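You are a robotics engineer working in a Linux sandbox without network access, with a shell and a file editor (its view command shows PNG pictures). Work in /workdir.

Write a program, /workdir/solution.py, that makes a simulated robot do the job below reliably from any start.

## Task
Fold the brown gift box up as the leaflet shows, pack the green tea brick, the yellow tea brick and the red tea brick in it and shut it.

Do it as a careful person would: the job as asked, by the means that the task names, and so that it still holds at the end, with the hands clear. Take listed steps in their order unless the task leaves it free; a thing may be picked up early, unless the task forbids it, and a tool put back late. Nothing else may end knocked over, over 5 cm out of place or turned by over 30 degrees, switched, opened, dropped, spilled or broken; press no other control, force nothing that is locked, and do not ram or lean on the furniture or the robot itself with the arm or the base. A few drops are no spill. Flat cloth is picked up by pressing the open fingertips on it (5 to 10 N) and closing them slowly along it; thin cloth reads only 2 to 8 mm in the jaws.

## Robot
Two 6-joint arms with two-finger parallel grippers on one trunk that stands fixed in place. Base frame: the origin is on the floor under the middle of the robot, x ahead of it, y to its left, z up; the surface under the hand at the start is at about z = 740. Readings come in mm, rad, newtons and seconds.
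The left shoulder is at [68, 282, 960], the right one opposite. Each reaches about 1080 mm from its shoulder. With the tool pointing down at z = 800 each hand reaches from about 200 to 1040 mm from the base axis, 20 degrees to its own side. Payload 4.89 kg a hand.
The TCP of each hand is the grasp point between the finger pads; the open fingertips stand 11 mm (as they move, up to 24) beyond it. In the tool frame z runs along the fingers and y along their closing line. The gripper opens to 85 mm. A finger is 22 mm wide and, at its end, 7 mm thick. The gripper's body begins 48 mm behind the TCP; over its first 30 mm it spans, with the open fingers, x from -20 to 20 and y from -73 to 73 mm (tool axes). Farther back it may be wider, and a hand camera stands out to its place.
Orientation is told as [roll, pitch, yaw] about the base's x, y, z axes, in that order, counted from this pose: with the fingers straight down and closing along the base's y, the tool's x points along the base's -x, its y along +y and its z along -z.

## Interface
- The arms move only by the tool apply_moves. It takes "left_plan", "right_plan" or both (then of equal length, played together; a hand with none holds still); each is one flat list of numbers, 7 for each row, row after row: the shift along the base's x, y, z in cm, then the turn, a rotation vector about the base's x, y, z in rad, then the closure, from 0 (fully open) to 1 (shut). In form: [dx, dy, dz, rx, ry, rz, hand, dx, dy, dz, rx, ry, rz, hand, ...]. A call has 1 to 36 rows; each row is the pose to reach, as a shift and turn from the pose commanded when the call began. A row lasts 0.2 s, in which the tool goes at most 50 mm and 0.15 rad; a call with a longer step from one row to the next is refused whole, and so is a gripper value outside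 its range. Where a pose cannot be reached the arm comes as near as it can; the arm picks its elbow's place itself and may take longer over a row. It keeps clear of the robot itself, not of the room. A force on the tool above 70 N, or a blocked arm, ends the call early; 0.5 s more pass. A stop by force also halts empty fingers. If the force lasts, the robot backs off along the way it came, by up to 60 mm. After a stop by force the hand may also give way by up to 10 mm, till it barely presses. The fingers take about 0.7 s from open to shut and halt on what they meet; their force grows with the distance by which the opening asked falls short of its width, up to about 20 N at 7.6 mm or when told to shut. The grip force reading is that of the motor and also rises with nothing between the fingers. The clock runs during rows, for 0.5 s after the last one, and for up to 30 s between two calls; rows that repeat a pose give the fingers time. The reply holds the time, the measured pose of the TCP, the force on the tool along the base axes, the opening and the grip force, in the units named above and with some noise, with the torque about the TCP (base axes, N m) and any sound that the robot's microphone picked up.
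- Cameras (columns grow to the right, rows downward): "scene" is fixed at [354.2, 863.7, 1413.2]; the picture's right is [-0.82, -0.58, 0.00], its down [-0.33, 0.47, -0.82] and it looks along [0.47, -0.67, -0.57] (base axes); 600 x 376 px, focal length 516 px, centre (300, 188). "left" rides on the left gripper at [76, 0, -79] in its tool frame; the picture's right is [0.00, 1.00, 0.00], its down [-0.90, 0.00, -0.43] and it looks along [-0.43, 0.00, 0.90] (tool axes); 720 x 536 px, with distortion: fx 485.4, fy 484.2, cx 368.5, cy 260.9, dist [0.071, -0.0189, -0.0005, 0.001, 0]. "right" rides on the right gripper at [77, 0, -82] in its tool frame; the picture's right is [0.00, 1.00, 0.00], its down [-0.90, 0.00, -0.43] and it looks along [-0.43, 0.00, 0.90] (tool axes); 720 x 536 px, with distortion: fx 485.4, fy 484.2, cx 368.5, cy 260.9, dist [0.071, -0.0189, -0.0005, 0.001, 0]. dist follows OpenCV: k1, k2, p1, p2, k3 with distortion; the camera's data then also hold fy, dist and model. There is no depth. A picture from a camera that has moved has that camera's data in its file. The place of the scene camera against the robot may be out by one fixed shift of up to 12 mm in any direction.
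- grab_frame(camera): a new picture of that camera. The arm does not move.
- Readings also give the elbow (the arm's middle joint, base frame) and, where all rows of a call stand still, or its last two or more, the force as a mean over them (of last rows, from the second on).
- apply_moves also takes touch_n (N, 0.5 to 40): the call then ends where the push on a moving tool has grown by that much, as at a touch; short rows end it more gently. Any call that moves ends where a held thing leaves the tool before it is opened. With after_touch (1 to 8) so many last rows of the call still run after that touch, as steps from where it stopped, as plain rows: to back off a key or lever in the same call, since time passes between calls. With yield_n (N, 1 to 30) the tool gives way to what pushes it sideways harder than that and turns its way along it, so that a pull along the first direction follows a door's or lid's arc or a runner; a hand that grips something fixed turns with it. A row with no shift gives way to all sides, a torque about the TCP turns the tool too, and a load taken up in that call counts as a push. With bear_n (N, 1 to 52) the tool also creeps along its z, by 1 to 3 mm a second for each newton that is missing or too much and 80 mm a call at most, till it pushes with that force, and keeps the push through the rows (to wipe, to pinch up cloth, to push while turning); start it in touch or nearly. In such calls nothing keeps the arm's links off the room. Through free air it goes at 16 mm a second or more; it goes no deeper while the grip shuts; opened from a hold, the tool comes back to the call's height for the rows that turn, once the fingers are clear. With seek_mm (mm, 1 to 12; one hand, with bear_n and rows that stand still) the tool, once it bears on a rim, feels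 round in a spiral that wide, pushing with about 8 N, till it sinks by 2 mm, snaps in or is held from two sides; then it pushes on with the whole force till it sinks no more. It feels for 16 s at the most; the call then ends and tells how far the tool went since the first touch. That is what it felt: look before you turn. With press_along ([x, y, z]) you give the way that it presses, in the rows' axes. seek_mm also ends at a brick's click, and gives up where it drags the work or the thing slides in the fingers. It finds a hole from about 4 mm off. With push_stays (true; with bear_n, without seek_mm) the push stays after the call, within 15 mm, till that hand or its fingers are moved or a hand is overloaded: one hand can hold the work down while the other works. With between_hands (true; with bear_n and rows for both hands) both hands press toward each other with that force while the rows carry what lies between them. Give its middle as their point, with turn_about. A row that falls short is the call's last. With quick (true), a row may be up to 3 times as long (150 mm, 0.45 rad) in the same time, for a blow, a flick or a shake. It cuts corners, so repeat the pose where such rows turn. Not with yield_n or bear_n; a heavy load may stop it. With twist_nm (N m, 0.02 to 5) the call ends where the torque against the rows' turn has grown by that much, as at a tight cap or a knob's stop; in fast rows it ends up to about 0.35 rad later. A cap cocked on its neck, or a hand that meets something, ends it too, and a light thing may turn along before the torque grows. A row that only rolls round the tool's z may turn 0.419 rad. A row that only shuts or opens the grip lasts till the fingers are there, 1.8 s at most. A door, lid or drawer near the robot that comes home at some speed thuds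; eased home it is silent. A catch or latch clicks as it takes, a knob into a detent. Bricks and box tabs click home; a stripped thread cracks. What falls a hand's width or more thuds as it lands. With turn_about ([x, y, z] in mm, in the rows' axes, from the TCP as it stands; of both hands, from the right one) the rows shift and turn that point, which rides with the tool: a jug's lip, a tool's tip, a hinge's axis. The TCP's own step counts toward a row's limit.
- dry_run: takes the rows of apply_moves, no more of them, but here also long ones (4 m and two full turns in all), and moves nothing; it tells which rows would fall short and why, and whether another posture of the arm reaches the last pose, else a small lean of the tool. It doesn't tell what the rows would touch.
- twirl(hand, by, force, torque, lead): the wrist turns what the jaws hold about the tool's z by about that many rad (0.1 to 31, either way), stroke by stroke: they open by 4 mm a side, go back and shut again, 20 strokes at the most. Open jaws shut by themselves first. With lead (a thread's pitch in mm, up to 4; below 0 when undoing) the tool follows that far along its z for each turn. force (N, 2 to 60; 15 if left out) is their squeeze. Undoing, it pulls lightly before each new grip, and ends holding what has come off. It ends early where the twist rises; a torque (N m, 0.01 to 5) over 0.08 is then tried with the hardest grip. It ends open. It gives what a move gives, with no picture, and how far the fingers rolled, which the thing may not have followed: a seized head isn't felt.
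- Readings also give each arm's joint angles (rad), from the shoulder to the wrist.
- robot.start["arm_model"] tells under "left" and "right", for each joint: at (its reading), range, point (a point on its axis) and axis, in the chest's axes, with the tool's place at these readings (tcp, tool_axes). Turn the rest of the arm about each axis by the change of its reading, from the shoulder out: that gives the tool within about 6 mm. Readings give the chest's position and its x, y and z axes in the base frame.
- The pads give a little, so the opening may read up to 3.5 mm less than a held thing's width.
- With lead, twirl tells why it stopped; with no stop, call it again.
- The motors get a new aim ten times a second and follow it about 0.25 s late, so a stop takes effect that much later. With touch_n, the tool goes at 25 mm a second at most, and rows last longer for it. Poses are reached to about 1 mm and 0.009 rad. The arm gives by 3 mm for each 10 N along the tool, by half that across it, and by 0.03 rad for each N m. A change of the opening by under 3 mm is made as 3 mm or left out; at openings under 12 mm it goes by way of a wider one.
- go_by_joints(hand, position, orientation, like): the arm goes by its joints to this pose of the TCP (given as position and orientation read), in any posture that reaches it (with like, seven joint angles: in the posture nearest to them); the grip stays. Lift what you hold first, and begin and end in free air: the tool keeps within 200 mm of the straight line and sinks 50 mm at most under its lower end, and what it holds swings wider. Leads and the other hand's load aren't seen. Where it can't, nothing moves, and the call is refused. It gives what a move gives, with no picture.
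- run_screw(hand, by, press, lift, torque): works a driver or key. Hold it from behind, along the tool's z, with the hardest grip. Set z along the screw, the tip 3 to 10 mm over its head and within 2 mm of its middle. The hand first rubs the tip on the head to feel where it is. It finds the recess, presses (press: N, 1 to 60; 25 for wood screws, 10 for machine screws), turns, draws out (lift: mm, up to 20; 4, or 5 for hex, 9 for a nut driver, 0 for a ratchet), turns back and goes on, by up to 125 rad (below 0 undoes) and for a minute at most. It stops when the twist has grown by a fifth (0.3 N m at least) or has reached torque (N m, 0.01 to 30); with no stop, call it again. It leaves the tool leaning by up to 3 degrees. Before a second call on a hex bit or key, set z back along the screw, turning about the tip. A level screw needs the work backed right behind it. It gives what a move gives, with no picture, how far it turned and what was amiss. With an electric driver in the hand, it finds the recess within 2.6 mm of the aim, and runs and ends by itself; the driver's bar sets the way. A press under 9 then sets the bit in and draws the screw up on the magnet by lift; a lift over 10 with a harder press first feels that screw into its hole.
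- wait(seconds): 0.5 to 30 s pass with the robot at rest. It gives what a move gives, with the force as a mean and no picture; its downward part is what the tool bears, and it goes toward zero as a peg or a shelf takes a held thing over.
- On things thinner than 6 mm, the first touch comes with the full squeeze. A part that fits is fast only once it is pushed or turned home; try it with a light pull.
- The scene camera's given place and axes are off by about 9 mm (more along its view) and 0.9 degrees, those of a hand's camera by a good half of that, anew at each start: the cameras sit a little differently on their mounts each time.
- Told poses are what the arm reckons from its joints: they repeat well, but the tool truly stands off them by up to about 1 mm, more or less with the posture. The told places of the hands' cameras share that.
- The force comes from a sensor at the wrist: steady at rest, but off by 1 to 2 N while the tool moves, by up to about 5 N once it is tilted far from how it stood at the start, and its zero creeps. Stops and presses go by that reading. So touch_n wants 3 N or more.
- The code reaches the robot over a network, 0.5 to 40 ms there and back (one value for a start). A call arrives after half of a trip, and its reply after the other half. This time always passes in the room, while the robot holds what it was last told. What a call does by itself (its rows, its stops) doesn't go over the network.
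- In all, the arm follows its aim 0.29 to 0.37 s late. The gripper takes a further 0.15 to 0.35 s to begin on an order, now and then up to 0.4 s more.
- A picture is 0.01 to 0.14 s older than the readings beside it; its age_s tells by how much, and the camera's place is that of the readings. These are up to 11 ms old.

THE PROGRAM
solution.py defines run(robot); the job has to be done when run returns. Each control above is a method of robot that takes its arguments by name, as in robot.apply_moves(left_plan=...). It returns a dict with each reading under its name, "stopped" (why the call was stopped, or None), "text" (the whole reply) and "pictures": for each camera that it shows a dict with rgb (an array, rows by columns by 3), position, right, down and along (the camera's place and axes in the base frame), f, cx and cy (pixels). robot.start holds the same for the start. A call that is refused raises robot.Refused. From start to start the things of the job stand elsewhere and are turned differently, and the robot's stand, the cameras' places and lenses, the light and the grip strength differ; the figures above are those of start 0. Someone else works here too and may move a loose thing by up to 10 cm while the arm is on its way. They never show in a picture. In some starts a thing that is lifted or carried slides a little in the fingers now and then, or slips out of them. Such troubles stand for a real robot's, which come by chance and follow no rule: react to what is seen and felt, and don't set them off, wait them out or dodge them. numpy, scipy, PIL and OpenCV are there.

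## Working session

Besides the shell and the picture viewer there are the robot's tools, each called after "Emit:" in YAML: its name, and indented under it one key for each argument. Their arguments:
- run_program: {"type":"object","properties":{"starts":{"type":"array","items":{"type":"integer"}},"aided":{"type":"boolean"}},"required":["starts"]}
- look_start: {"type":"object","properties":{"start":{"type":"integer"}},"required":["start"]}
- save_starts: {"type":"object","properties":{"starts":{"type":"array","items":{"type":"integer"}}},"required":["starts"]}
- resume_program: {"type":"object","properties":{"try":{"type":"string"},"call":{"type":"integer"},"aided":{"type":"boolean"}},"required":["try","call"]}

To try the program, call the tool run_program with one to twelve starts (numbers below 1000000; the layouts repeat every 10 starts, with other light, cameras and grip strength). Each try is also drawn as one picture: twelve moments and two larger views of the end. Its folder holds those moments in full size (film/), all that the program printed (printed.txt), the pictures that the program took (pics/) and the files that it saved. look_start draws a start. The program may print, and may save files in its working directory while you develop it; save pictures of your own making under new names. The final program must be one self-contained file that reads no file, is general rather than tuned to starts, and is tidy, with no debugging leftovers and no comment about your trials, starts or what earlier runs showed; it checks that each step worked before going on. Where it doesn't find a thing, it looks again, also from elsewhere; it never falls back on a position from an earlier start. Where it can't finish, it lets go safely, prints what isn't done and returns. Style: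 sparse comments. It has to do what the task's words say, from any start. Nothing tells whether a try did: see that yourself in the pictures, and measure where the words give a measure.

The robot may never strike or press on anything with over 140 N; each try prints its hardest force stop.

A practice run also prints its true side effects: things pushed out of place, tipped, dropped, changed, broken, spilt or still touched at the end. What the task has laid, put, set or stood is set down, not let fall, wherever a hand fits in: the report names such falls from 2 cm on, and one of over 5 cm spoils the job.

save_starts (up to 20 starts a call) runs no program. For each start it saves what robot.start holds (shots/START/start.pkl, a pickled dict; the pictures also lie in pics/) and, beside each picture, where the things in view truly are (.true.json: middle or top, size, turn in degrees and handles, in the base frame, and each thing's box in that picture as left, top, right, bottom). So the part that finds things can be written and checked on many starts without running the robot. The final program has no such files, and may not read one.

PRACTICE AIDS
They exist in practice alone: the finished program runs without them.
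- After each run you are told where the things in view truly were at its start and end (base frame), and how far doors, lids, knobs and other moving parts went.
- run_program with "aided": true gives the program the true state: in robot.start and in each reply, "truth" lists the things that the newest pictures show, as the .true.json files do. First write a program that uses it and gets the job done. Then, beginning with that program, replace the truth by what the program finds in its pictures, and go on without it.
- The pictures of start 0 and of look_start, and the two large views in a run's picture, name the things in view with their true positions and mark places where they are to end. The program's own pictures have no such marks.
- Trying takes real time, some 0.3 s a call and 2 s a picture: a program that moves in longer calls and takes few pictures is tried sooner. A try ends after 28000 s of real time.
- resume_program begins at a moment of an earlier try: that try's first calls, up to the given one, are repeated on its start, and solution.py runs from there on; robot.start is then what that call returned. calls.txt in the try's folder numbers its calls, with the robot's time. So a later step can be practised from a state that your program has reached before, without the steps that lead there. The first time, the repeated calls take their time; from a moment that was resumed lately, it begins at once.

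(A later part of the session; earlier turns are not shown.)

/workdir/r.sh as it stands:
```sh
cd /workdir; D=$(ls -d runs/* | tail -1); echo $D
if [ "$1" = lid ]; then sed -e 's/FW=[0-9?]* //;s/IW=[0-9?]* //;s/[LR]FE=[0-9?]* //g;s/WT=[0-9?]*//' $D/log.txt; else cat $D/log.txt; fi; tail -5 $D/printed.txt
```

```bash
sh /workdir/r.sh lid
```

```text
runs/029_start5
[4] back r:[-122  -10  174] F[0.7 0.9 2.2]  box [0 0 1] 180  BW=66 LBE=88 LS=89? LID=12 LF=2 RBE=88 RS=89 
[5] back 90 r:[-74 -10 181] F[0.4 0.2 1.1]  box [0 0 1] 180  BW=81 LBE=89 LS=89? LID=11 LF=2 RBE=89 RS=89 
[6] back 95 r:[-58 -10 181] F[1.  0.7 1.4]  box [0 0 1] 180  BW=86 LBE=89 LS=89? LID=11 LF=2 RBE=89 RS=89 
[7] back 100 r:[-42 -10 178] F[-1.5  1.   1.4]  box [0 0 1] 180  BW=90 LBE=90 LS=89? LID=12 LF=6 RBE=90 RS=89 
[8] back r:[-299  -10  204] F[1.6 1.2 1.2]  box [0 0 1] 180  BW=40 LBE=88 LS=89 LID=1 LF=6? RBE=88 RS=89 
[10] laid r:[-131  -10    7] F[-2.2 -0.8  9.7]  box [1 0 1] 180  LBE=88 LS=89? LF=6? RBE=88 RS=89 
[12] laid l:[-14  15   5] F[-2.  -0.8 19.3] r:[-131  -10    7] F[-5.4 -1.  23.9]  box [1 0 1] 180  LBE=88 LS=89? LF=6? RBE=88 RS=89 
[13] tray free l:[-15  15  90] F[-0.3 -0.8  0. ] r:[-131  -10    7] F[-6.9 -1.5 25. ]  box [1 0 5] 180 4 BW=4 LBE=88 LS=89? LF=1 RBE=88 RS=89 
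[16] held l:[-194   68   12] F[ 1.8 -0.3  4.4]  box [1 0 5] 180 4 BW=4 LBE=88 LS=89 LF=1 RBE=88 RS=89 
[17] wing l:[-195  119   83] F[ 1.1 -1.  -0.4]  box [1 0 5] 180 4 BW=4 LBE=88 LS=89 LF=1 RBE=88 RS=89 
[20] swapped l:[-135   25    7] F[-7.6 -1.6 26.8] r:[-132  -10   90] F[ 0.  -0.3 -0.3]  box [1 0 5] 180 4 BW=4 LBE=88 LS=89 LF=1 RBE=88 RS=89 
[23] held r:[-194  -70   12] F[ 1.1 -3.9  3.4]  box [1 0 5] 180 4 BW=4 LBE=88 LLW=145 LS=89 LF=1 RBE=88 RS=89 
[24] wing r:[-195 -119   84] F[-0.6 -0.3 -0.5]  box [1 0 5] 180 4 BW=4 LBE=88 LLW=87 LS=89 LF=1 RBE=88 RS=89 
[27] held r:[-230  -10   23] F[-1.7  2.4  3. ]  box [1 0 5] 180 4 BW=4 LBE=88 LLW=87 LS=89 LF=102 RBE=88 RS=89 
[28] flap r:[-269  -10   83] F[1.3 1.3 1.7]  box [1 0 5] 180 4 BW=4 LBE=88 LLW=87 LS=89 LF=60 RBE=88 RS=89 
[33] up r:[-59 -15 139] F[0.4 0.7 1.7]  box [2 0 1] 180  BW=90 LBE=90 LLW=87 LS=89? LID=8 LF=60 RBE=90 RS=89 
[35] rest r:[-185  -14   87] F[1.9 1.  1.6]  box [2 0 1] 180  BW=46 LBE=88 LLW=87 LS=89? LID=1 LF=60 RBE=88 RS=89 
[38] grip r:[62  0 14] F[-0.2  0.8  0.5] w9.7  box [1 0 2] 180  BW=46 LBE=88 LLW=87? LS=89 LID=1 LF=60? RBE=88 RS=89 
[43] sideways r:[ 61  -1 221] F[ 0.2 -0.   0.8] w25.9  box [0 0 2] -90  BW=46? LBE=88 LLW=87 LS=89 LID=1 LF=60 RBE=88? RS=89 
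{'name': 'tea brick', 'centre': [670.0, -258.0, 749.0], 'size': [56.0, 40.0, 18.0], 'yaw': 114.0, 'tilt': 0, 'foot_top_z': [740.0, 758.0]}
[49] lift r:[-257   52  233] F[ 0.5  0.1 -0.5] w55.9  box [0 0 2] -90  BW=46 LBE=88 LLW=87 LS=89 LID=1 LF=60 RBE=88 RS=89 
[51] set r:[ 27 -23  12] F[ 0.3 -0.  -0.1] w55.9  box [0 0 1] -90  BW=46 LBE=88 LLW=87 LS=89 LID=1 LF=60 RBE=88 RS=89 
{'name': 'tea brick', 'centre': [838.0, -243.0, 749.0], 'size': [56.0, 40.0, 18.0], 'yaw': 85.0, 'tilt': 0, 'foot_top_z': [740.0, 758.0]}
[59] lift r:[-243 -116  231] F[ 0.4 -0.1  0.5] w45.9  box [0 0 1] -90  BW=46 LBE=88 LLW=87 LS=89 LID=1 LF=60 RBE=88 RS=89 
[61] set r:[-27 -22  10] F[0.5 0.1 0.6] w45.9  box [0 0 1] -90  BW=46 LBE=88 LLW=87 LS=89 LID=1 LF=60 RBE=88 RS=89 
{'name': 'tea brick', 'centre': [839.0, 238.0, 749.0], 'size': [56.0, 40.0, 18.0], 'yaw': -21.0, 'tilt': 0, 'foot_top_z': [740.0, 758.0]}
[69] lift l:[ 237 -121  231] F[-0.1  0.7 -0.1] w40.0  box [0 0 1] -90  BW=46 LBE=88 LLW=87 LS=89 LID=1 LF=60 RBE=88? RS=89? 
[71] set l:[ 0 46 11] F[-0.5  0.9  0.2] w40.0  box [0 0 1] -90  BW=46 LBE=88 LLW=87 LS=89 LID=1 LF=60 RBE=88? RS=89? 
11
[75] packed l:[401  68 250] F[0.  0.4 0.1] r:[  0 -20 260] F[ 0.6 -0.8  1.1]  box [0 0 1] -90  BW=46 LBE=88 LLW=87 LS=89 LID=1 LF=60 RBE=88? RS=89? 
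[77] anchor l:[62  0 48] F[ 0.7  3.5 15.7]  box [0 0 1] -90  BW=45 LBE=88 LLW=87 LS=89 LID=1 LF=60 RBE=88? RS=89? 
[78] up l:[62  0 48] F[ 0.8  3.1 15.6] r:[-64   0  97] F[-1.6 -0.5 -0.9]  box [0 0 2] -90  BW=90 LBE=90 LLW=87 LS=89 LID=4 LF=60 RBE=88? RS=89? 
[79] lid 40 l:[62  0 48] F[ 0.6  2.7 15.6] r:[-36   0  88] F[-2.4 -0.9  1.5]  box [0 0 2] -90  BW=91 LBE=90 LLW=87 LS=89 LID=36 LF=60 RBE=88? RS=89? 
[80] lid 58 l:[62  0 48] F[ 0.9  2.4 15.1] r:[-25   0  76] F[-3.5 -0.1  3.5]  box [0 0 1] -90  BW=91 LBE=90 LLW=87 LS=89 LID=54 LF=59 RBE=88? RS=89? 
[81] open l:[62 -1 48] F[ 0.8  2.3 15.1] r:[-54  -1  61] F[-0.6  0.8  5.5] w76.4  box [0 0 1] -90  BW=90 LBE=90 LLW=87 LS=89 LID=54 LF=59 RBE=88? RS=89? 
[82] cradle l:[62 -1 48] F[ 1.2  2.3 14.9] r:[-44   0  56] F[-3.4  0.9  3.9] w63.7  box [0 0 1] -90  BW=89 LBE=90 LLW=87 LS=89 LID=56 LF=57 RBE=88? RS=89? 
[83] free l:[110   0  60] F[-0.9 -0.5  0.4] r:[-44   0  54] F[-1.2  0.1  0.9] w63.2  box [0 0 1] -90  BW=90 LBE=90 LLW=87 LS=89 LID=56 LF=52 RBE=88? RS=89? 
[84] lid 68 l:[80  0 79] F[-0.4 -0.7  0.6] r:[-42  -1  50] F[-1.1  0.8  1.5] w63.2  box [1 0 1] -90  BW=90 LBE=90 LLW=87 LS=89 LID=65 LF=53 RBE=88? RS=89? 
[85] flap 70 l:[75  0 70] F[ 0.7 -0.5  1.5] r:[-42  -1  49] F[-0.6  0.7  0.2] w62.9  box [1 0 1] -90  BW=90 LBE=90 LLW=87 LS=89 LID=66 LF=72 RBE=88? RS=89? 
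[86] flap 85 l:[70  0 66] F[ 1.4 -0.9  1. ] r:[-42  -1  50] F[-1.4  0.3  0.2] w62.9  box [0 0 1] -90  BW=90 LBE=90 LLW=87 LS=89 LID=67 LF=82 RBE=88? RS=89? 
[87] flap 102 l:[63  0 63] F[ 2.3 -0.3  1.1] r:[-43  -1  50] F[-2.   0.6  0.8] w62.9  box [-1  0  1] -90  BW=89 LBE=90 LLW=87 LS=89 LID=68 LF=94 RBE=88? RS=89? 
[88] lid 72 l:[65  0 55] F[1.5 0.3 0.3] r:[-42   0  48] F[-2.2  0.   1.4] w63.2  box [-1  0  1] -90  BW=88 LBE=89 LLW=87 LS=89 LID=73 LF=92 RBE=88? RS=89? 
[89] lid 76 l:[67  0 48] F[ 2.4 -0.1  3.6] r:[-42   0  48] F[-2.4  1.4  5.6] w63.7  box [-1  0  1] -90  BW=88 LBE=89 LLW=87 LS=89 LID=73 LF=91 RBE=88? RS=89? 
[90] tucked l:[ 40   0 100] F[-0.  -0.3  0.3] r:[-41   0  45] F[0.1 0.5 1.9] w63.2  box [-1  0  1] -90  BW=90 LBE=90 LLW=87 LS=89 LID=75 LF=60 RBE=88? RS=89? 
[91] press 65 l:[41  0 66] F[ 0.5 -0.3  2.4] r:[-41   0  44] F[-0.2  0.5 -0.1] w62.9  box [-1  0  1] -90  BW=88 LBE=89 LLW=87 LS=89 LID=85 LF=50 RBE=88? RS=89? 
[93] press 56 l:[40  0 59] F[-0.1  1.9  7.2] r:[-110    0  111] F[ 0.   0.5 -0.3] w62.9  box [-2  0  1] -90  BW=87 LBE=89 LLW=87 LS=89 LID=89 LF=27 RBE=88? RS=89? 
[94] press 50 l:[41  0 55] F[ 0.1  2.4 12. ] r:[-110    0  111] F[ 0.   0.3 -0.5] w62.9  box [-2  0  1] -90  BW=87 LBE=89 LLW=88 LS=89 LID=91 LF=6 RBE=88? RS=89? 
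[95] press 44 l:[40  0 50] F[-1.7  2.4 14.4] r:[-110    0  111] F[ 0.   0.4 -0.4] w62.9  box [-2  0  1] -90  BW=88 LBE=89 LLW=88 LS=89 LID=93 LF=-40 RBE=88? RS=89? 
[97] released l:[40  0 60] F[-0.3  0.1  0.6] r:[-110    0  111] F[ 0.   0.5 -0.2] w62.9  box [-1  0  1] -90  BW=87 LBE=89 LLW=88 LS=89 LID=89 LF=-6 RBE=88? RS=89? 
[99] later l:[40  0 90] F[-0.7 -0.2  0.7] r:[-110    0  111] F[ 0.7  0.2 -0.3] w62.9  box [-1  0  1] -90  BW=85 LBE=89 LLW=87 LS=89 LID=77 LF=-3 RBE=88? RS=89? 
```

```bash
cd /workdir; ls; cat lib2.py; cat r.sh
```

```text
e1.py
head.py
lib0.py
lib1.py
lib2.py
my
pics
r.sh
runs
shots
solution.py
start0
steps.py
view.py
vis0.py
import numpy as np, cv2, pickle
from scipy.spatial.transform import Rotation as Rot
np.set_printoptions(precision=1,suppress=True,linewidth=200)
DOWN=np.diag([-1.,1,-1])
HANDS=('left','right')
HAND={1:'left',-1:'right'}
def turn(v): return Rot.from_rotvec(v,degrees=True).as_matrix()
def unit(a): return np.array([np.cos(np.radians(a)),np.sin(np.radians(a))])
def reach(w): return float(np.interp(w,[0,17,34,51,68,85],[24,24.3,23.3,21.2,17.4,11.2]))
def axes(q): return turn([-q[4],q[3],0])@turn([0,0,q[5]])@DOWN
def tcp(q): return q[:3]-axes(q)[:,2]*reach(q[6])
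def measured(r,h,w=None,near=0):
    R=Rot.from_euler('xyz',r[h+'_orientation']).as_matrix()
    up=R[:,2]; n=np.hypot(*up[:2]); lean=up[:2]/max(n,1e-9)*np.degrees(np.arctan2(n,up[2]))
    S=turn([-lean[1],lean[0],0]).T@R
    spin=np.degrees(np.arctan2(S[1,0],S[0,0])); spin=near+(spin-near+180)%360-180
    w=min(r[h+'_grip_width'],85) if w is None else w
    return np.r_[np.array(r[h+'_position'])-up*reach(w),lean,spin,w]
LOG=open('log.txt','w')
def log(*a): print(*a,file=LOG,flush=True)
class Rig:
    """pose = fingertip xyz, lean x, lean y, spin, opening"""
    def __init__(s,robot):
        s.r=robot; s.last=robot.start
        s.q={h:measured(s.last,h) for h in HANDS}
        s.T={}; s.fresh=[]; s.note(s.last); s.n=0; s.hist=[]
    def note(s,r):
        if r.get('truth'):
            s.fresh=[]; s.bricks=[t for t in r['truth'] if t['name']=='tea brick']
        for t in r.get('truth') or []:
            k=t['name'].replace('brown gift box','').strip()
            if k!='tea brick': s.T[k]=t; s.fresh.append(k)
    def move(s,W,step=40,deg=7,hold=1,**kw):
        W={h:[np.asarray(q,float) for q in (w if isinstance(w,list) else [w])] for h,w in W.items()}
        rows=[]; cur={h:s.q[h] for h in W}
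        for i in range(max(map(len,W.values()))):
            nxt={h:w[min(i,len(w)-1)] for h,w in W.items()}
            m=1
            for h in W:
                d=nxt[h]-cur[h]; a=np.linalg.norm(d[3:5])+abs(d[5])
                m=max(m,np.linalg.norm(d[:3])/step,a/deg,(np.linalg.norm(d[:3])+a*.45+abs(d[6])*.4)/48,abs(d[6])/min(25,2*step))
            m=int(np.ceil(m))
            rows+=[{h:cur[h]+(nxt[h]-cur[h])*j/m for h in W} for j in range(1,m+1)]
            cur=nxt
        rows+=[cur]*hold
        for a in range(0,len(rows),36):
            part=rows[a:a+36]
            plans={h+'_plan':[float(x) for r in part for x in [*(tcp(r[h])-tcp(s.q[h]))/10,*Rot.from_matrix(axes(r[h])@axes(s.q[h]).T).as_rotvec(),np.clip(1-r[h][6]/85,0,1)]] for h in W}
            s.last=s.r.apply_moves(**plans,**kw); s.note(s.last); s.n+=1
            s.q.update(part[-1])
            extra=[l for l in s.last['text'].split('\n') if ':' not in l[:34] or l.startswith(('sound','heard'))]
            extra=[l for l in extra if 'joints allow' not in l and not l.startswith('stopped')]
            if extra: log('   TEXT',extra)
            if 'out of reach' in s.last['text']: raise RuntimeError('reach')
            if s.last['stopped']:
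                log('   STOP',s.last['stopped'][:150])
                for h in W: s.q[h]=measured(s.last,h,s.q[h][6],s.q[h][5])
                if 'held thing' not in s.last['stopped'] and 'touch_n' not in kw: raise RuntimeError('stop')
                return False
        return True
    def wait(s,t):
        s.last=s.r.wait(seconds=t); s.note(s.last); s.n+=1
    def look(s,cam):
        r=s.r.grab_frame(camera=cam); s.note(r); s.n+=1
        return r['pictures'][cam]
    def frame(s):
        b=s.T['']; s.c=np.array([b['centre'][0],b['centre'][1],740.]); s.yaw=b['yaw']+90
        K={'front wall':(-64,0),'back wall':(64,0),'left side':(0,86.5),'right side':(0,-86.5)}
        A=[(0,0)];B=[b['centre'][:2]]
        for k,v in K.items():
            if k in s.fresh: A.append(v);B.append(s.T[k]['pivot'][:2])
        if len(A)>3:
            A=np.array(A,float);B=np.array(B,float); a=A-A.mean(0); c=B-B.mean(0)
            y=np.degrees(np.arctan2((a[:,0]*c[:,1]-a[:,1]*c[:,0]).sum(),(a*c).sum()))
            s.yaw+=np.clip((y-s.yaw+180)%360-180,-.5,.5)
            s.c[:2]=B.mean(0)-turn([0,0,s.yaw])[:2,:2]@A.mean(0)
        if (b.get('tilt') or 0)>5: s.c[:2]=np.array(s.T['back wall']['pivot'][:2])-64*unit(s.yaw)
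        s.full=s.yaw; s.yaw=(s.yaw+45)%180-45; s.Q=turn([0,0,s.yaw])
    def at(s,p,lean=(0,0),spin=0,w=0,off=(0,0,0)):
        q=np.r_[s.c+s.Q@np.array(p,float),s.Q[:2,:2]@np.array(lean,float),spin+s.yaw,w]
        q[:3]-=axes(q)@np.array(off,float)
        return q
    def up(s,h,z):
        q=s.q[h].copy(); q[2]=740+z; return q
    def ang(s):
        return ' '.join(f"{''.join(w[0] for w in k.split()).upper() if k!='lid' else 'LID'}={t['now']:.0f}{'' if k in s.fresh else '?'}" for k,t in sorted(s.T.items()) if 'now' in t and abs(t['now'])>0.5)
    def show(s,tag='',hands=HANDS):
        L=s.last; b=s.T['']
        o=f"[{s.n}] {tag} "
        for h in hands:
            q=measured(L,h)
            o+=f"{h[0]}:{np.round(s.Q.T@(q[:3]-s.c)).astype(int)} F{s.Q.T@np.array(L[h+'_force'])} "+(f"w{q[6]:.1f} " if q[6]>0 else '')
        log(o,'box',np.round(s.Q.T@(np.array(b['centre'])-s.c)).astype(int),f"{b['yaw']+90:.0f}",b.get('tilt') or '',s.ang())
        s.hist.append((f'{s.n} {tag}',{h:measured(L,h) for h in HANDS},dict(s.T),s.c.copy(),s.yaw,list(s.bricks)))
        pickle.dump(s.hist,open('hist.pkl','wb'))
cd /workdir; D=$(ls -d runs/* | tail -1); echo $D
if [ "$1" = lid ]; then sed -e 's/FW=[0-9?]* //;s/IW=[0-9?]* //;s/[LR]FE=[0-9?]* //g;s/WT=[0-9?]*//' $D/log.txt; else cat $D/log.txt; fi; tail -5 $D/printed.txt
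```

```bash
cd /workdir; cat steps.py; cat e1.py; cat view.py; cat vis0.py
```

```text
def hold(b,s,p,lean=25,lx=0):
    h=HAND[s]; P=lambda z:b.at([*p,z],(lx,s*lean),-s*90)
    b.move({h:[b.up(h,max(90,b.q[h][2]-740)),P(90),P(15)]})
    b.move({h:P(-4)},step=6)
def clear(b,*hs):
    b.move({h:b.up(h,max(90,b.q[h][2]-740)) for h in hs})
def fold_side(b,s,top=158):
    h=HAND[s]
    P=lambda y,z:b.at([-45,s*y,z],(0,s*35),-s*90,off=(-11,0,0))
    def arc(a,r=34):
        u=unit(a); return P(86.5+r*u[0]+1.4*u[1],1.4+r*u[1]-1.4*u[0])
    b.move({h:[b.up(h,max(90,b.q[h][2]-740)),P(150,90)]})
    hold(b,-s,(5,-s*10))
    b.move({h:[P(150,20),P(150,-18),P(122,-18)]+[arc(a) for a in np.linspace(-30,top,26)]})
    b.wait(25); b.show('held',[h])
    b.move({h:[arc(a) for a in np.linspace(top,50,12)]+[P(130,40),P(130,90)]}); b.show('side',[h])
def fold_ear(b,s,e,top=155,t=10):
    h=HAND[s]
    def P(a,z,r=40):
        u=unit(a); n=np.array([u[1],-u[0]])
        x,y=r*u+12*n
        return b.at([e*(60.7+x),s*(88-y),z],(0,s*8),-s*90+0*a)
    b.move({h:[b.up(h,70),P(-35,70),P(-35,14)]+[P(x,14) for x in np.linspace(-35,top,25)]})
    b.wait(t); b.show(f'ear',[h])
    b.move({h:[P(x,14) for x in np.linspace(top,45,10)]+[P(45,70)]}); b.show('ear',[h])
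def front_up(b):
    h='right'
    P=lambda x,z:b.at([x,0,z],(-35,0),0,off=(-11,0,0))
    def arc(a,r=78):
        u=unit(a); return P(-64-r*u[0]-1.4*u[1],1.4+r*u[1]-1.4*u[0])
    b.move({h:[b.up(h,max(90,b.q[h][2]-740)),P(-190,90),P(-190,-30),P(-140,-30)]})
    b.move({h:[arc(x) for x in np.arange(-20,86,5)]}); b.show(f'front',[h])
def roll(b,top=150):
    h='right'
    def P(t,r=42):
        lean=-np.interp(t,[0,30,90,150],[35,30,10,0]); u=unit(90-t); n=np.array([-u[1],u[0]])
        lead=90-t>-lean
        H=np.array([np.interp(t,[30,60],[-64,-66.5]),46.4])
        k=np.interp(t,[60,180],[0,1])
        p=H+(r if lead else r-13)*u+n*(1.4+5*k)
        return b.at([p[0],0,p[1]],(lean,0),90,off=(0,-6.5 if lead else 6.5,0))
    b.move({h:P(-5)}); b.show('spun',[h])
    prev=0
    for t in (30,45,60,70,80,90,100,110,120,135,top):
        b.move({h:[P(x) for x in np.arange(prev,t+.1,2.5)]}); b.show(f'roll {t}',[h]); prev=t
    b.wait(10)
    b.move({h:[P(x) for x in np.arange(t,0,-10)]+[b.at([-140,0,90],(-35,0),90)]}); b.show(f'off',[h])
def survey(b):
    b.move({'left':np.array([650,400,990,0,0,0,0.]),'right':np.r_[b.c+[20,0,260],-15,0,0,0]}); b.look('right'); b.frame(); log(len(b.fresh))
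def squeeze(b):
    h='right'
    def P(x,z,w,lean): return b.at([x,0,z],(lean,0),90,w,off=(0,w/2,0))
    b.move({h:[P(-150,70,70,-50),P(-100,15,70,-50)]})
    b.move({h:[P(*a) for a in [(-80,20,70,-50),(-65,25,70,-50),(-65,25,50,-42),(-65,24,42,-32),(-65.5,17,36,-18),(-65.5,10,32,-6),(-65.5,6,28,0)]]},step=5); b.show('v',[h])
    def C(x,z,w,lean): return b.at([x,0,z],(lean,0),90,w)
    for a in [(-54,6,22,0),(-55,6,15,0),(-57,7,8,-3),(-59,8,0,-6),(-61,9,0,-10),(-61,9,0,-15),(-61,8,0,0),(-61,4,0,5)]:
        b.move({h:C(*a)},step=4,hold=2); b.show(f'v {a}',[h]); log('      grip',b.last[h+'_grasp_force'])
    b.move({h:C(-61,8,24,0)},hold=3); b.show('open',[h]); b.move({h:C(-61,90,24,0)}); b.show('up',[h])
def turn_round(b,edge=580):
    h='right'
    C=lambda z,w:b.at([-61,0,z],(0,0),90,w)
    b.move({'left':b.at([0,380,250]),h:[C(110,26),C(14,26)]}); b.move({h:C(14,0)},hold=2); b.show('grip',[h])
    b.move({h:C(70,0)},step=15)
    q=b.q[h].copy(); q[:2]=edge+170+61,0; q[5]=-90
    b.move({h:q},step=20,deg=8); b.show('turned',[h])
    q=q.copy(); q[2]=754; b.move({h:q},step=10); b.show('down',[h])
    q=q.copy(); q[6]=26; b.move({h:q},hold=2); b.move({h:b.up(h,70)}); b.frame()
    P=lambda z:b.at([57,0,z],(0,0),-90)
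    b.move({h:[P(70),P(55)]}); b.move({h:P(38)},step=4); b.show('pressed',[h]); b.move({h:P(90)})
def back_up(b):
    h='right'
    P=lambda x,z:b.at([x,-10,z],(-35,0),0,off=(-11,0,0))
    def arc(a,r=186):
        u=unit(a); return P(-64-r*u[0]-1.4*u[1],1.4+r*u[1]-1.4*u[0])
    b.move({h:[b.at([0,-100,110]),P(-290,110),P(-290,-35)]})
    hold(b,1,(-15,15),15,15)
    b.move({h:[P(-250,-35)]+[arc(x) for x in np.arange(-10,80,5)]}); b.show(f'back',[h])
    for a in (90,95,100): b.move({h:arc(a)},step=10); b.show(f'back {a}',[h])
    b.move({h:[arc(x) for x in np.linspace(100,35,12)]+[P(-290,130),P(-290,210)]}); b.show('back',[h])
    def D(a,r=68):
        u=unit(a); return b.at([-64-r*u[0]+1.4*u[1],-10,1.4+r*u[1]+1.4*u[0]],(0,-25),90)
    b.move({h:[D(65)+np.r_[0,0,170,0,0,0,0],D(65)]+[D(a) for a in np.linspace(65,0,14)]}); b.show('laid',[h])
    q=D(0); q[2]=736; b.move({h:q},step=6); b.wait(20); b.show('laid')
    b.move({'left':b.up('left',90)},step=8); b.show('tray free')
def fold_wing(b,s,top=172):
    h=HAND[s]
    P=lambda y,z:b.at([-195,s*y,z],(0,s*35),-s*90,off=(-11,0,0))
    def arc(a,r=27):
        u=unit(a); return P(82.6+r*u[0]+1.4*u[1],1.4+r*u[1]-1.4*u[0])
    b.move({h:[b.up(h,150),P(140,150),P(140,20),P(140,-12),P(112,-12)]+[arc(a) for a in np.linspace(-20,top,26)]})
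    b.wait(15); b.show('held',[h])
    b.move({h:[arc(a) for a in np.linspace(top,60,12)]+[P(110,50),P(110,90)]}); b.show('wing',[h])
def fold_flap(b,s,top=172):
    h=HAND[s]
    P=lambda x,z:b.at([x,s*10,z],(-35,0),0,off=(-11,0,0))
    def arc(a,r=27):
        u=unit(a); return P(-228-r*u[0]-1.4*u[1],1.4+r*u[1]-1.4*u[0])
    b.move({h:[b.up(h,90),P(-290,90),P(-290,-16),P(-257,-16)]+[arc(a) for a in np.linspace(-30,top,26)]})
    b.wait(15); b.show('held',[h])
    b.move({h:[arc(a) for a in np.linspace(top,60,12)]+[P(-260,50),P(-260,90)]}); b.show('flap',[h])
def lid_pose(b,bw,ld,lean,r=100,y=-15):
    u=unit(180-bw); H=np.array([-64,1.4])+45*u; u=unit(180-bw-ld); n=np.array([-u[1],u[0]])
    p=H+r*u+1.4*n
    return b.at([p[0],y,p[1]],(lean,0),0,off=(-11,0,0))
def reopen(b):
    h='right'
    b.move({h:[b.at([-260,-15,60],(-35,0)),b.at([-260,-15,-25],(-35,0))]})
    clear(b,'left'); hold(b,1,(-15,15),15,15)
    b.move({h:[lid_pose(b,-10,0,-35)]+[lid_pose(b,a,min(12,a),-35) for a in np.arange(0,89,4)]}); b.show('up',[h]); b.wait(10)
    b.move({h:[lid_pose(b,a,0,-35) for a in np.arange(88,35,-8)]}); b.show('rest',[h])
def turn_side(b):
    h='right'
    C=lambda z,w:b.at([61,0,z],(0,0),-90,w)
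    b.move({h:[b.at([-260,-15,70],(-35,0)),b.at([-260,-15,220],(0,0))],'left':[b.up('left',200),b.at([0,380,250])]})
    b.move({h:[C(220,26),C(14,26)]}); b.move({h:C(14,0)},hold=2); b.show('grip',[h])
    b.move({h:C(50,0)},step=15)
    q=b.q[h].copy(); q[:2]=720,61; q[5]=0
    b.move({h:q},step=20,deg=8)
    q=q.copy(); q[2]=754; b.move({h:q},step=10)
    q=q.copy(); q[6]=26; b.move({h:q},hold=2); b.move({h:b.up(h,220)}); b.frame(); b.show('sideways',[h])
def pack(b):
    for (x,y,yaw),h,(X,Y,long) in zip([(670,-258,114),(838,-243,85),(839,238,-21)],('right','right','left'),[(27,-22,1),(-27,-22,1),(0,46,0)]):
        o=HAND[1 if h=='right' else -1]; sg=1 if o=='left' else -1
        b.move({o:[b.up(o,240),np.array([650,sg*400,990,0,0,0,0.])],h:[b.up(h,230),np.array([x,y,970,0,0,0,85.])]}); b.move({h:np.array([x,y,860,0,0,0,85.])}); b.look(h)
        t=min(b.bricks,key=lambda t:np.hypot(t['centre'][0]-x,t['centre'][1]-y)); x,y=t['centre'][:2]; yaw=t['yaw']; log(t)
        w=56 if long else 40; sp=(yaw-90*long+90)%180-90
        G=lambda z,w:np.array([x,y,740+z,0,0,sp,w],float)
        b.move({h:[G(100,w+22),G(7,w+22)]})
        b.move({h:G(7,w-10)},hold=2); b.move({h:G(230,w-10)}); b.show('lift',[h])
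        P=lambda z,w:b.at([X,Y,z],(0,0),(0 if h=='right' else -180) if long else -90,w)
        b.move({h:[P(230,w-10),P(30,w-10)]}); b.move({h:P(10,w-10)},step=8); b.show('set',[h])
        b.move({h:P(10,w+6)},hold=2); b.move({h:[P(60,w+6),P(230,w+6)]})
def cradle(b,ld,w,lean,r=55):
    u=unit(90-ld); n=np.array([-u[1],u[0]]); p=np.array([-64,46.4])+r*u+1.4*n
    return b.at([p[0],0,p[1]],(lean,0),-90,w,off=(0,w/2+3,0))
def close(b):
    h='right'
    A=lambda z:b.at([62,0,z],(20,0),-180)
    b.move({h:[b.at([-230,0,230],(-35,0),-90),b.at([-230,0,60],(-35,0),-90)],'left':[b.up('left',230),A(230),A(65)]})
    b.move({'left':A(41)},step=5); b.show('anchor',['left'])
    def L(bw,ld,lean,r=55):
        u=unit(180-bw); H=np.array([-64,1.4])+45*u; u=unit(180-bw-ld); n=np.array([-u[1],u[0]]); p=H+r*u+1.4*n
        return b.at([p[0],0,p[1]],(lean,0),-90,off=(0,6.5,0))
    b.move({h:[L(a,min(12,max(0,a-50)/3),-45) for a in np.arange(35,89,4)]}); b.show('up')
    for x0,x1 in((12,40),(40,58)):
        b.move({h:[L(90,x,np.interp(x,[12,58],[-45,-28])) for x in np.arange(x0,x1+.1,2)]}); b.show(f'lid {x1}')
    b.move({h:[cradle(b,58,w,-28) for w in (0,40,75)]},step=5); b.show('open')
    b.move({h:[cradle(b,58,75,-42),cradle(b,58,63,-42)]},step=4); b.show('cradle')
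    b.move({'left':[A(56),b.at([110,0,60],(20,0),-180)]}); b.show('free')
    def F(ld,g,r=25):
        H=np.array([-64,46.4])+119*unit(90-ld); u=unit(90-ld-g); p=H+r*u+1.4*np.array([-u[1],u[0]])
        return b.at([p[0],0,p[1]],(20,0),-180,off=(-11,0,0))
    b.move({'left':[b.at([110,0,100],(20,0),-180),F(68,45)],h:cradle(b,68,63,-34)},step=10); b.show('lid 68')
    for g in (70,85,102):
        b.move({'left':F(68,g)},step=3); b.show(f'flap {g}')
    for ld,g in ((72,100),(76,97)):
        b.move({'left':F(ld,g),h:cradle(b,ld,63,-34+(ld-68)*.5)},step=3); b.show(f'lid {ld}')
    T=lambda z:b.at([40,0,z],(20,0),-180)
    b.move({'left':[b.at([90,0,60],(20,0),-180),b.at([90,0,100],(20,0),-180),T(100)]}); b.show('tucked')
    for z in (65,56,50,44):
        b.move({'left':T(z)},step=3); b.show(f'press {z}')
        if z==65: b.move({h:b.at([-110,0,110],(-34,0),-90,63)})
    b.wait(20); b.move({'left':T(60)},step=3); b.show('released'); clear(b,*HANDS); b.wait(20); b.show('later')
def run(robot):
    b=Rig(robot); b.frame()
    back_up(b)
    fold_wing(b,1,150)
    hold(b,1,(-135,25)); clear(b,'right'); b.show('swapped')
    fold_wing(b,-1,150); fold_flap(b,-1,108); reopen(b); turn_side(b); pack(b); survey(b); b.show('packed')
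    close(b)
import sys,pickle,glob,numpy as np,cv2
from scipy.spatial.transform import Rotation as Rot
def turn(v): return Rot.from_rotvec(v,degrees=True).as_matrix()
DOWN=np.diag([-1.,1,-1])
def axes(q): return turn([-q[4],q[3],0])@turn([0,0,q[5]])@DOWN
def mir(P): return [(x,-y) for x,y in P]
def sym(P): return P+mir(P)[::-1]
PAN={'':(None,None,None,sym([(-64,86.5),(64,86.5)])),
'front wall':('',(-64,0),(0,1),sym([(-109,87.5),(-64,86)])),
'wall top':('front wall',(-109,0),(0,1),sym([(-115.4,84),(-109,84)])),
'inner wall':('wall top',(-115.4,0),(0,1),sym([(-157.5,30),(-160.6,32),(-160.6,63),(-157.5,65),(-157.5,81),(-115.4,84)])),
'back wall':('',(64,0),(0,-1),sym([(64,86.5),(109,86.5)])),
'lid':('back wall',(109,0),(0,-1),sym([(109,82.6),(228,82.6)])),
'lid flap':('lid',(228,0),(0,-1),sym([(228,77),(264.4,66)]))}
for n,s in(('left',1),('right',-1)):
    f=lambda P:[(x,s*y) for x,y in P]
    PAN[n+' side']=('',(0,s*86.5),(s,0),f([(-61,86.5),(-61,131.5),(61,131.5),(61,86.5)]))
    PAN[n+' front ear']=(n+' side',(-60.7,0),(0,1),f([(-60.7,89.5),(-117,89.5),(-117,120),(-98,130),(-60.7,130)]))
    PAN[n+' back ear']=(n+' side',(60.7,0),(0,-1),f([(60.7,89.5),(112,89.5),(112,120),(93,130),(60.7,130)]))
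    PAN[n+' lid wing']=('lid',(0,s*82.6),(s,0),f([(114,82.6),(118,94),(130,105),(143,113),(155,119),(206,119),(221,82.6)]))
def panels(T):
    b=T['']; 
    R=turn([0,0,b['yaw']+90])
    if b.get('tilt') and 'back wall' in T and 'front wall' in T:
        d=np.array(T['back wall']['pivot'])-T['front wall']['pivot']; R=R@turn([0,-np.degrees(np.arctan2(d[2],np.hypot(d[0],d[1]))),0])
    F={'':(R,np.array(b['centre'],float))}; out=[]
    for k,(par,p,ax,poly) in PAN.items():
        if par is not None:
            A=turn(np.r_[ax,0]*T.get(k,{}).get('now',0)); p=np.r_[p,0]; R,t=F[par]; F[k]=(R@A,t+R@(p-A@p))
        R,t=F[k]; out.append(np.c_[poly,np.zeros(len(poly))]@R.T+t)
    return out
def box(x,y,z): return np.array([(a,b,c) for a in x for b in y for c in z],float)
def hand(q):
    w=q[6]/2; rc=np.interp(q[6],[0,17,34,51,68,85],[24,24.3,23.3,21.2,17.4,11.2]); P=[]
    for s in(1,-1):
        P.append(box((-11,11),(s*w,s*(w+6.5)),(0,-37.5)))
        P.append(np.r_[box((-7,7),(s*(w+6),s*(w+12.5)),(-6,-37)),box((-7,7),(s*(w+20),s*(w+32)),(-43,-55)),box((-7,7),(s*(w+1),),(-50,))])
        P.append(np.r_[box((-14,14),(s*(w+1),s*(w+14)),(-40,)),box((-19,19),(s*6,s*19),(-rc-80,))])
        P.append(np.r_[box((-9,9),(s*(w+20),s*(w+32)),(-46,)),box((-9,9),(s*(48+w*.25),s*(60+w*.25)),(-rc-85,))])
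    P.append(box((-20,20),(-38,38),(-rc-48,-rc-100)));P.append(box((-38,38),(-38,38),(-rc-95,-rc-230)))
    P.append(box((62,95),(-15,15),(-rc-82,-rc-112)));P.append(box((-55,-30),(-15,15),(-rc-82,-rc-118)))
    R=axes(q); return [p@R.T+q[:3] for p in P]
def draw(st,views=('side','front','top'),S=1.0):
    tag,qs,T,c,yaw,br=st; Q=turn([0,0,yaw]); ims=[]
    items=[((p-c)@Q,(60,110,160),0) for p in panels(T)]
    for h,col in(('left',(200,80,0)),('right',(0,0,200))): items+=[((p-c)@Q,col,1) for p in hand(qs[h])]
    for t in br: items.append(((box((-28,28),(-20,20),(-9,9))@turn([0,0,t['yaw']]).T+t['centre']-c)@Q,(0,150,0),1))
    for v in views:
        W,H=int(420*S),int(300*S)
        im=np.full((H,W,3),255,np.uint8)
        f={'side':lambda p:np.c_[p[:,0]+170,260-p[:,2]],'front':lambda p:np.c_[210-p[:,1],260-p[:,2]],'top':lambda p:np.c_[p[:,0]+170,150-p[:,1]]}[v]
        if v!='top': cv2.line(im,(0,int(260*S)),(W,int(260*S)),(150,200,150))
        for p,col,hull in items:
            u=(f(p)*S*16).astype(np.int32)
            if hull: u=cv2.convexHull(u)
            cv2.polylines(im,[u],True,col,1 if hull else 2,cv2.LINE_AA,4)
        cv2.putText(im,tag if v==views[0] else v,(4,16),0,.5,(0,0,0),1); cv2.rectangle(im,(0,0),(W-1,H-1),(0,0,0)); ims.append(im)
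    return np.hstack(ims)
if __name__=='__main__':
    d=sorted(glob.glob('runs/*'))[-1]; H=pickle.load(open(d+'/hist.pkl','rb'))
    views=tuple(sys.argv[1].split(',')); ns=sys.argv[2:]
    sel=[h for h in H if not ns or h[0].split()[0] in ns]
    ims=[draw(h,views) for h in sel]; n=max(1,4//len(views))
    ims+=[ims[0]*0]*(-len(ims)%n)
    cv2.imwrite('my/v.png',np.vstack([np.hstack(ims[i:i+n]) for i in range(0,len(ims),n)]))
import numpy as np, cv2
def project(pic,P):
    P=np.asarray(P,float); d=P-pic['position']
    z=d@pic['along']; x=d@pic['right']/z; y=d@pic['down']/z
    if 'dist' in pic:
        k1,k2,p1,p2,k3=pic['dist']; r2=x*x+y*y; s=1+k1*r2+k2*r2*r2+k3*r2**3
        x,y=x*s+2*p1*x*y+p2*(r2+2*x*x), y*s+p1*(r2+2*y*y)+2*p2*x*y
    return np.stack([x*pic['f']+pic['cx'],y*pic.get('fy',pic['f'])+pic['cy']],-1)
def rectify(pic,c,yaw,xr,yr,s,z):
    xs=np.arange(xr[0],xr[1],1/s); ys=np.arange(yr[1],yr[0],-1/s)
    X,Y=np.meshgrid(xs,ys); a=np.radians(yaw)
    P=np.stack([c[0]+X*np.cos(a)-Y*np.sin(a),c[1]+X*np.sin(a)+Y*np.cos(a),X*0+z],-1)
    uv=project(pic,P).astype(np.float32)
    return cv2.remap(pic['rgb'][:,:,::-1].copy(),uv[...,0],uv[...,1],cv2.INTER_CUBIC)
```

View /workdir/start0/pics/000_scene.png

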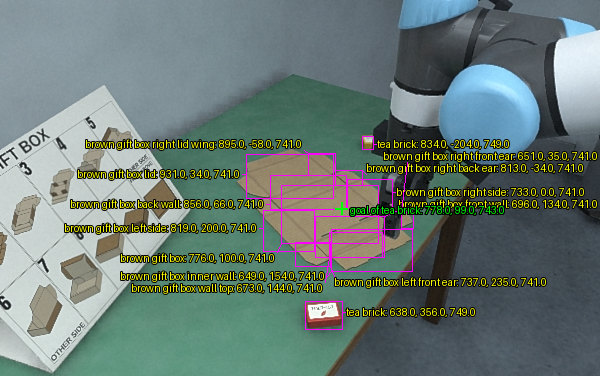

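```bash
cd /workdir; ls runs my pics; sh r.sh lid | tail -32; cat runs/029_start5/calls.txt | tail -5
```

```text
my:
f.png
leaf.png
leafz.png
rect.png
scenes.png
t.png
top.png
v.png

pics:

runs:
002_start3
003_start0
004_start5
005_start5
006_start5
007_start5
008_start5
009_start5
010_start5
011_start5
012_start5
013_start5
014_start5
015_start5
016_start5
017_start5
018_start5
019_start5
020_start5
021_start5
022_start5
023_start5
024_start5
025_start5
026_start5
027_start5
028_start5
029_start5
[43] sideways r:[ 61  -1 221] F[ 0.2 -0.   0.8] w25.9  box [0 0 2] -90  BW=46? LBE=88 LLW=87 LS=89 LID=1 LF=60 RBE=88? RS=89 
{'name': 'tea brick', 'centre': [670.0, -258.0, 749.0], 'size': [56.0, 40.0, 18.0], 'yaw': 114.0, 'tilt': 0, 'foot_top_z': [740.0, 758.0]}
[49] lift r:[-257   52  233] F[ 0.5  0.1 -0.5] w55.9  box [0 0 2] -90  BW=46 LBE=88 LLW=87 LS=89 LID=1 LF=60 RBE=88 RS=89 
[51] set r:[ 27 -23  12] F[ 0.3 -0.  -0.1] w55.9  box [0 0 1] -90  BW=46 LBE=88 LLW=87 LS=89 LID=1 LF=60 RBE=88 RS=89 
{'name': 'tea brick', 'centre': [838.0, -243.0, 749.0], 'size': [56.0, 40.0, 18.0], 'yaw': 85.0, 'tilt': 0, 'foot_top_z': [740.0, 758.0]}
[59] lift r:[-243 -116  231] F[ 0.4 -0.1  0.5] w45.9  box [0 0 1] -90  BW=46 LBE=88 LLW=87 LS=89 LID=1 LF=60 RBE=88 RS=89 
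[61] set r:[-27 -22  10] F[0.5 0.1 0.6] w45.9  box [0 0 1] -90  BW=46 LBE=88 LLW=87 LS=89 LID=1 LF=60 RBE=88 RS=89 
{'name': 'tea brick', 'centre': [839.0, 238.0, 749.0], 'size': [56.0, 40.0, 18.0], 'yaw': -21.0, 'tilt': 0, 'foot_top_z': [740.0, 758.0]}
[69] lift l:[ 237 -121  231] F[-0.1  0.7 -0.1] w40.0  box [0 0 1] -90  BW=46 LBE=88 LLW=87 LS=89 LID=1 LF=60 RBE=88? RS=89? 
[71] set l:[ 0 46 11] F[-0.5  0.9  0.2] w40.0  box [0 0 1] -90  BW=46 LBE=88 LLW=87 LS=89 LID=1 LF=60 RBE=88? RS=89? 
11
[75] packed l:[401  68 250] F[0.  0.4 0.1] r:[  0 -20 260] F[ 0.6 -0.8  1.1]  box [0 0 1] -90  BW=46 LBE=88 LLW=87 LS=89 LID=1 LF=60 RBE=88? RS=89? 
[77] anchor l:[62  0 48] F[ 0.7  3.5 15.7]  box [0 0 1] -90  BW=45 LBE=88 LLW=87 LS=89 LID=1 LF=60 RBE=88? RS=89? 
[78] up l:[62  0 48] F[ 0.8  3.1 15.6] r:[-64   0  97] F[-1.6 -0.5 -0.9]  box [0 0 2] -90  BW=90 LBE=90 LLW=87 LS=89 LID=4 LF=60 RBE=88? RS=89? 
[79] lid 40 l:[62  0 48] F[ 0.6  2.7 15.6] r:[-36   0  88] F[-2.4 -0.9  1.5]  box [0 0 2] -90  BW=91 LBE=90 LLW=87 LS=89 LID=36 LF=60 RBE=88? RS=89? 
[80] lid 58 l:[62  0 48] F[ 0.9  2.4 15.1] r:[-25   0  76] F[-3.5 -0.1  3.5]  box [0 0 1] -90  BW=91 LBE=90 LLW=87 LS=89 LID=54 LF=59 RBE=88? RS=89? 
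[81] open l:[62 -1 48] F[ 0.8  2.3 15.1] r:[-54  -1  61] F[-0.6  0.8  5.5] w76.4  box [0 0 1] -90  BW=90 LBE=90 LLW=87 LS=89 LID=54 LF=59 RBE=88? RS=89? 
[82] cradle l:[62 -1 48] F[ 1.2  2.3 14.9] r:[-44   0  56] F[-3.4  0.9  3.9] w63.7  box [0 0 1] -90  BW=89 LBE=90 LLW=87 LS=89 LID=56 LF=57 RBE=88? RS=89? 
[83] free l:[110   0  60] F[-0.9 -0.5  0.4] r:[-44   0  54] F[-1.2  0.1  0.9] w63.2  box [0 0 1] -90  BW=90 LBE=90 LLW=87 LS=89 LID=56 LF=52 RBE=88? RS=89? 
[84] lid 68 l:[80  0 79] F[-0.4 -0.7  0.6] r:[-42  -1  50] F[-1.1  0.8  1.5] w63.2  box [1 0 1] -90  BW=90 LBE=90 LLW=87 LS=89 LID=65 LF=53 RBE=88? RS=89? 
[85] flap 70 l:[75  0 70] F[ 0.7 -0.5  1.5] r:[-42  -1  49] F[-0.6  0.7  0.2] w62.9  box [1 0 1] -90  BW=90 LBE=90 LLW=87 LS=89 LID=66 LF=72 RBE=88? RS=89? 
[86] flap 85 l:[70  0 66] F[ 1.4 -0.9  1. ] r:[-42  -1  50] F[-1.4  0.3  0.2] w62.9  box [0 0 1] -90  BW=90 LBE=90 LLW=87 LS=89 LID=67 LF=82 RBE=88? RS=89? 
[87] flap 102 l:[63  0 63] F[ 2.3 -0.3  1.1] r:[-43  -1  50] F[-2.   0.6  0.8] w62.9  box [-1  0  1] -90  BW=89 LBE=90 LLW=87 LS=89 LID=68 LF=94 RBE=88? RS=89? 
[88] lid 72 l:[65  0 55] F[1.5 0.3 0.3] r:[-42   0  48] F[-2.2  0.   1.4] w63.2  box [-1  0  1] -90  BW=88 LBE=89 LLW=87 LS=89 LID=73 LF=92 RBE=88? RS=89? 
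[89] lid 76 l:[67  0 48] F[ 2.4 -0.1  3.6] r:[-42   0  48] F[-2.4  1.4  5.6] w63.7  box [-1  0  1] -90  BW=88 LBE=89 LLW=87 LS=89 LID=73 LF=91 RBE=88? RS=89? 
[90] tucked l:[ 40   0 100] F[-0.  -0.3  0.3] r:[-41   0  45] F[0.1 0.5 1.9] w63.2  box [-1  0  1] -90  BW=90 LBE=90 LLW=87 LS=89 LID=75 LF=60 RBE=88? RS=89? 
[91] press 65 l:[41  0 66] F[ 0.5 -0.3  2.4] r:[-41   0  44] F[-0.2  0.5 -0.1] w62.9  box [-1  0  1] -90  BW=88 LBE=89 LLW=87 LS=89 LID=85 LF=50 RBE=88? RS=89? 
[93] press 56 l:[40  0 59] F[-0.1  1.9  7.2] r:[-110    0  111] F[ 0.   0.5 -0.3] w62.9  box [-2  0  1] -90  BW=87 LBE=89 LLW=87 LS=89 LID=89 LF=27 RBE=88? RS=89? 
[94] press 50 l:[41  0 55] F[ 0.1  2.4 12. ] r:[-110    0  111] F[ 0.   0.3 -0.5] w62.9  box [-2  0  1] -90  BW=87 LBE=89 LLW=88 LS=89 LID=91 LF=6 RBE=88? RS=89? 
[95] press 44 l:[40  0 50] F[-1.7  2.4 14.4] r:[-110    0  111] F[ 0.   0.4 -0.4] w62.9  box [-2  0  1] -90  BW=88 LBE=89 LLW=88 LS=89 LID=93 LF=-40 RBE=88? RS=89? 
[97] released l:[40  0 60] F[-0.3  0.1  0.6] r:[-110    0  111] F[ 0.   0.5 -0.2] w62.9  box [-1  0  1] -90  BW=87 LBE=89 LLW=88 LS=89 LID=89 LF=-6 RBE=88? RS=89? 
[99] later l:[40  0 90] F[-0.7 -0.2  0.7] r:[-110    0  111] F[ 0.7  0.2 -0.3] w62.9  box [-1  0  1] -90  BW=85 LBE=89 LLW=87 LS=89 LID=77 LF=-3 RBE=88? RS=89? 
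188 635.1 s apply_moves
189 655.6 s wait
190 657.7 s apply_moves
191 658.7 s apply_moves
192 679.2 s wait
```

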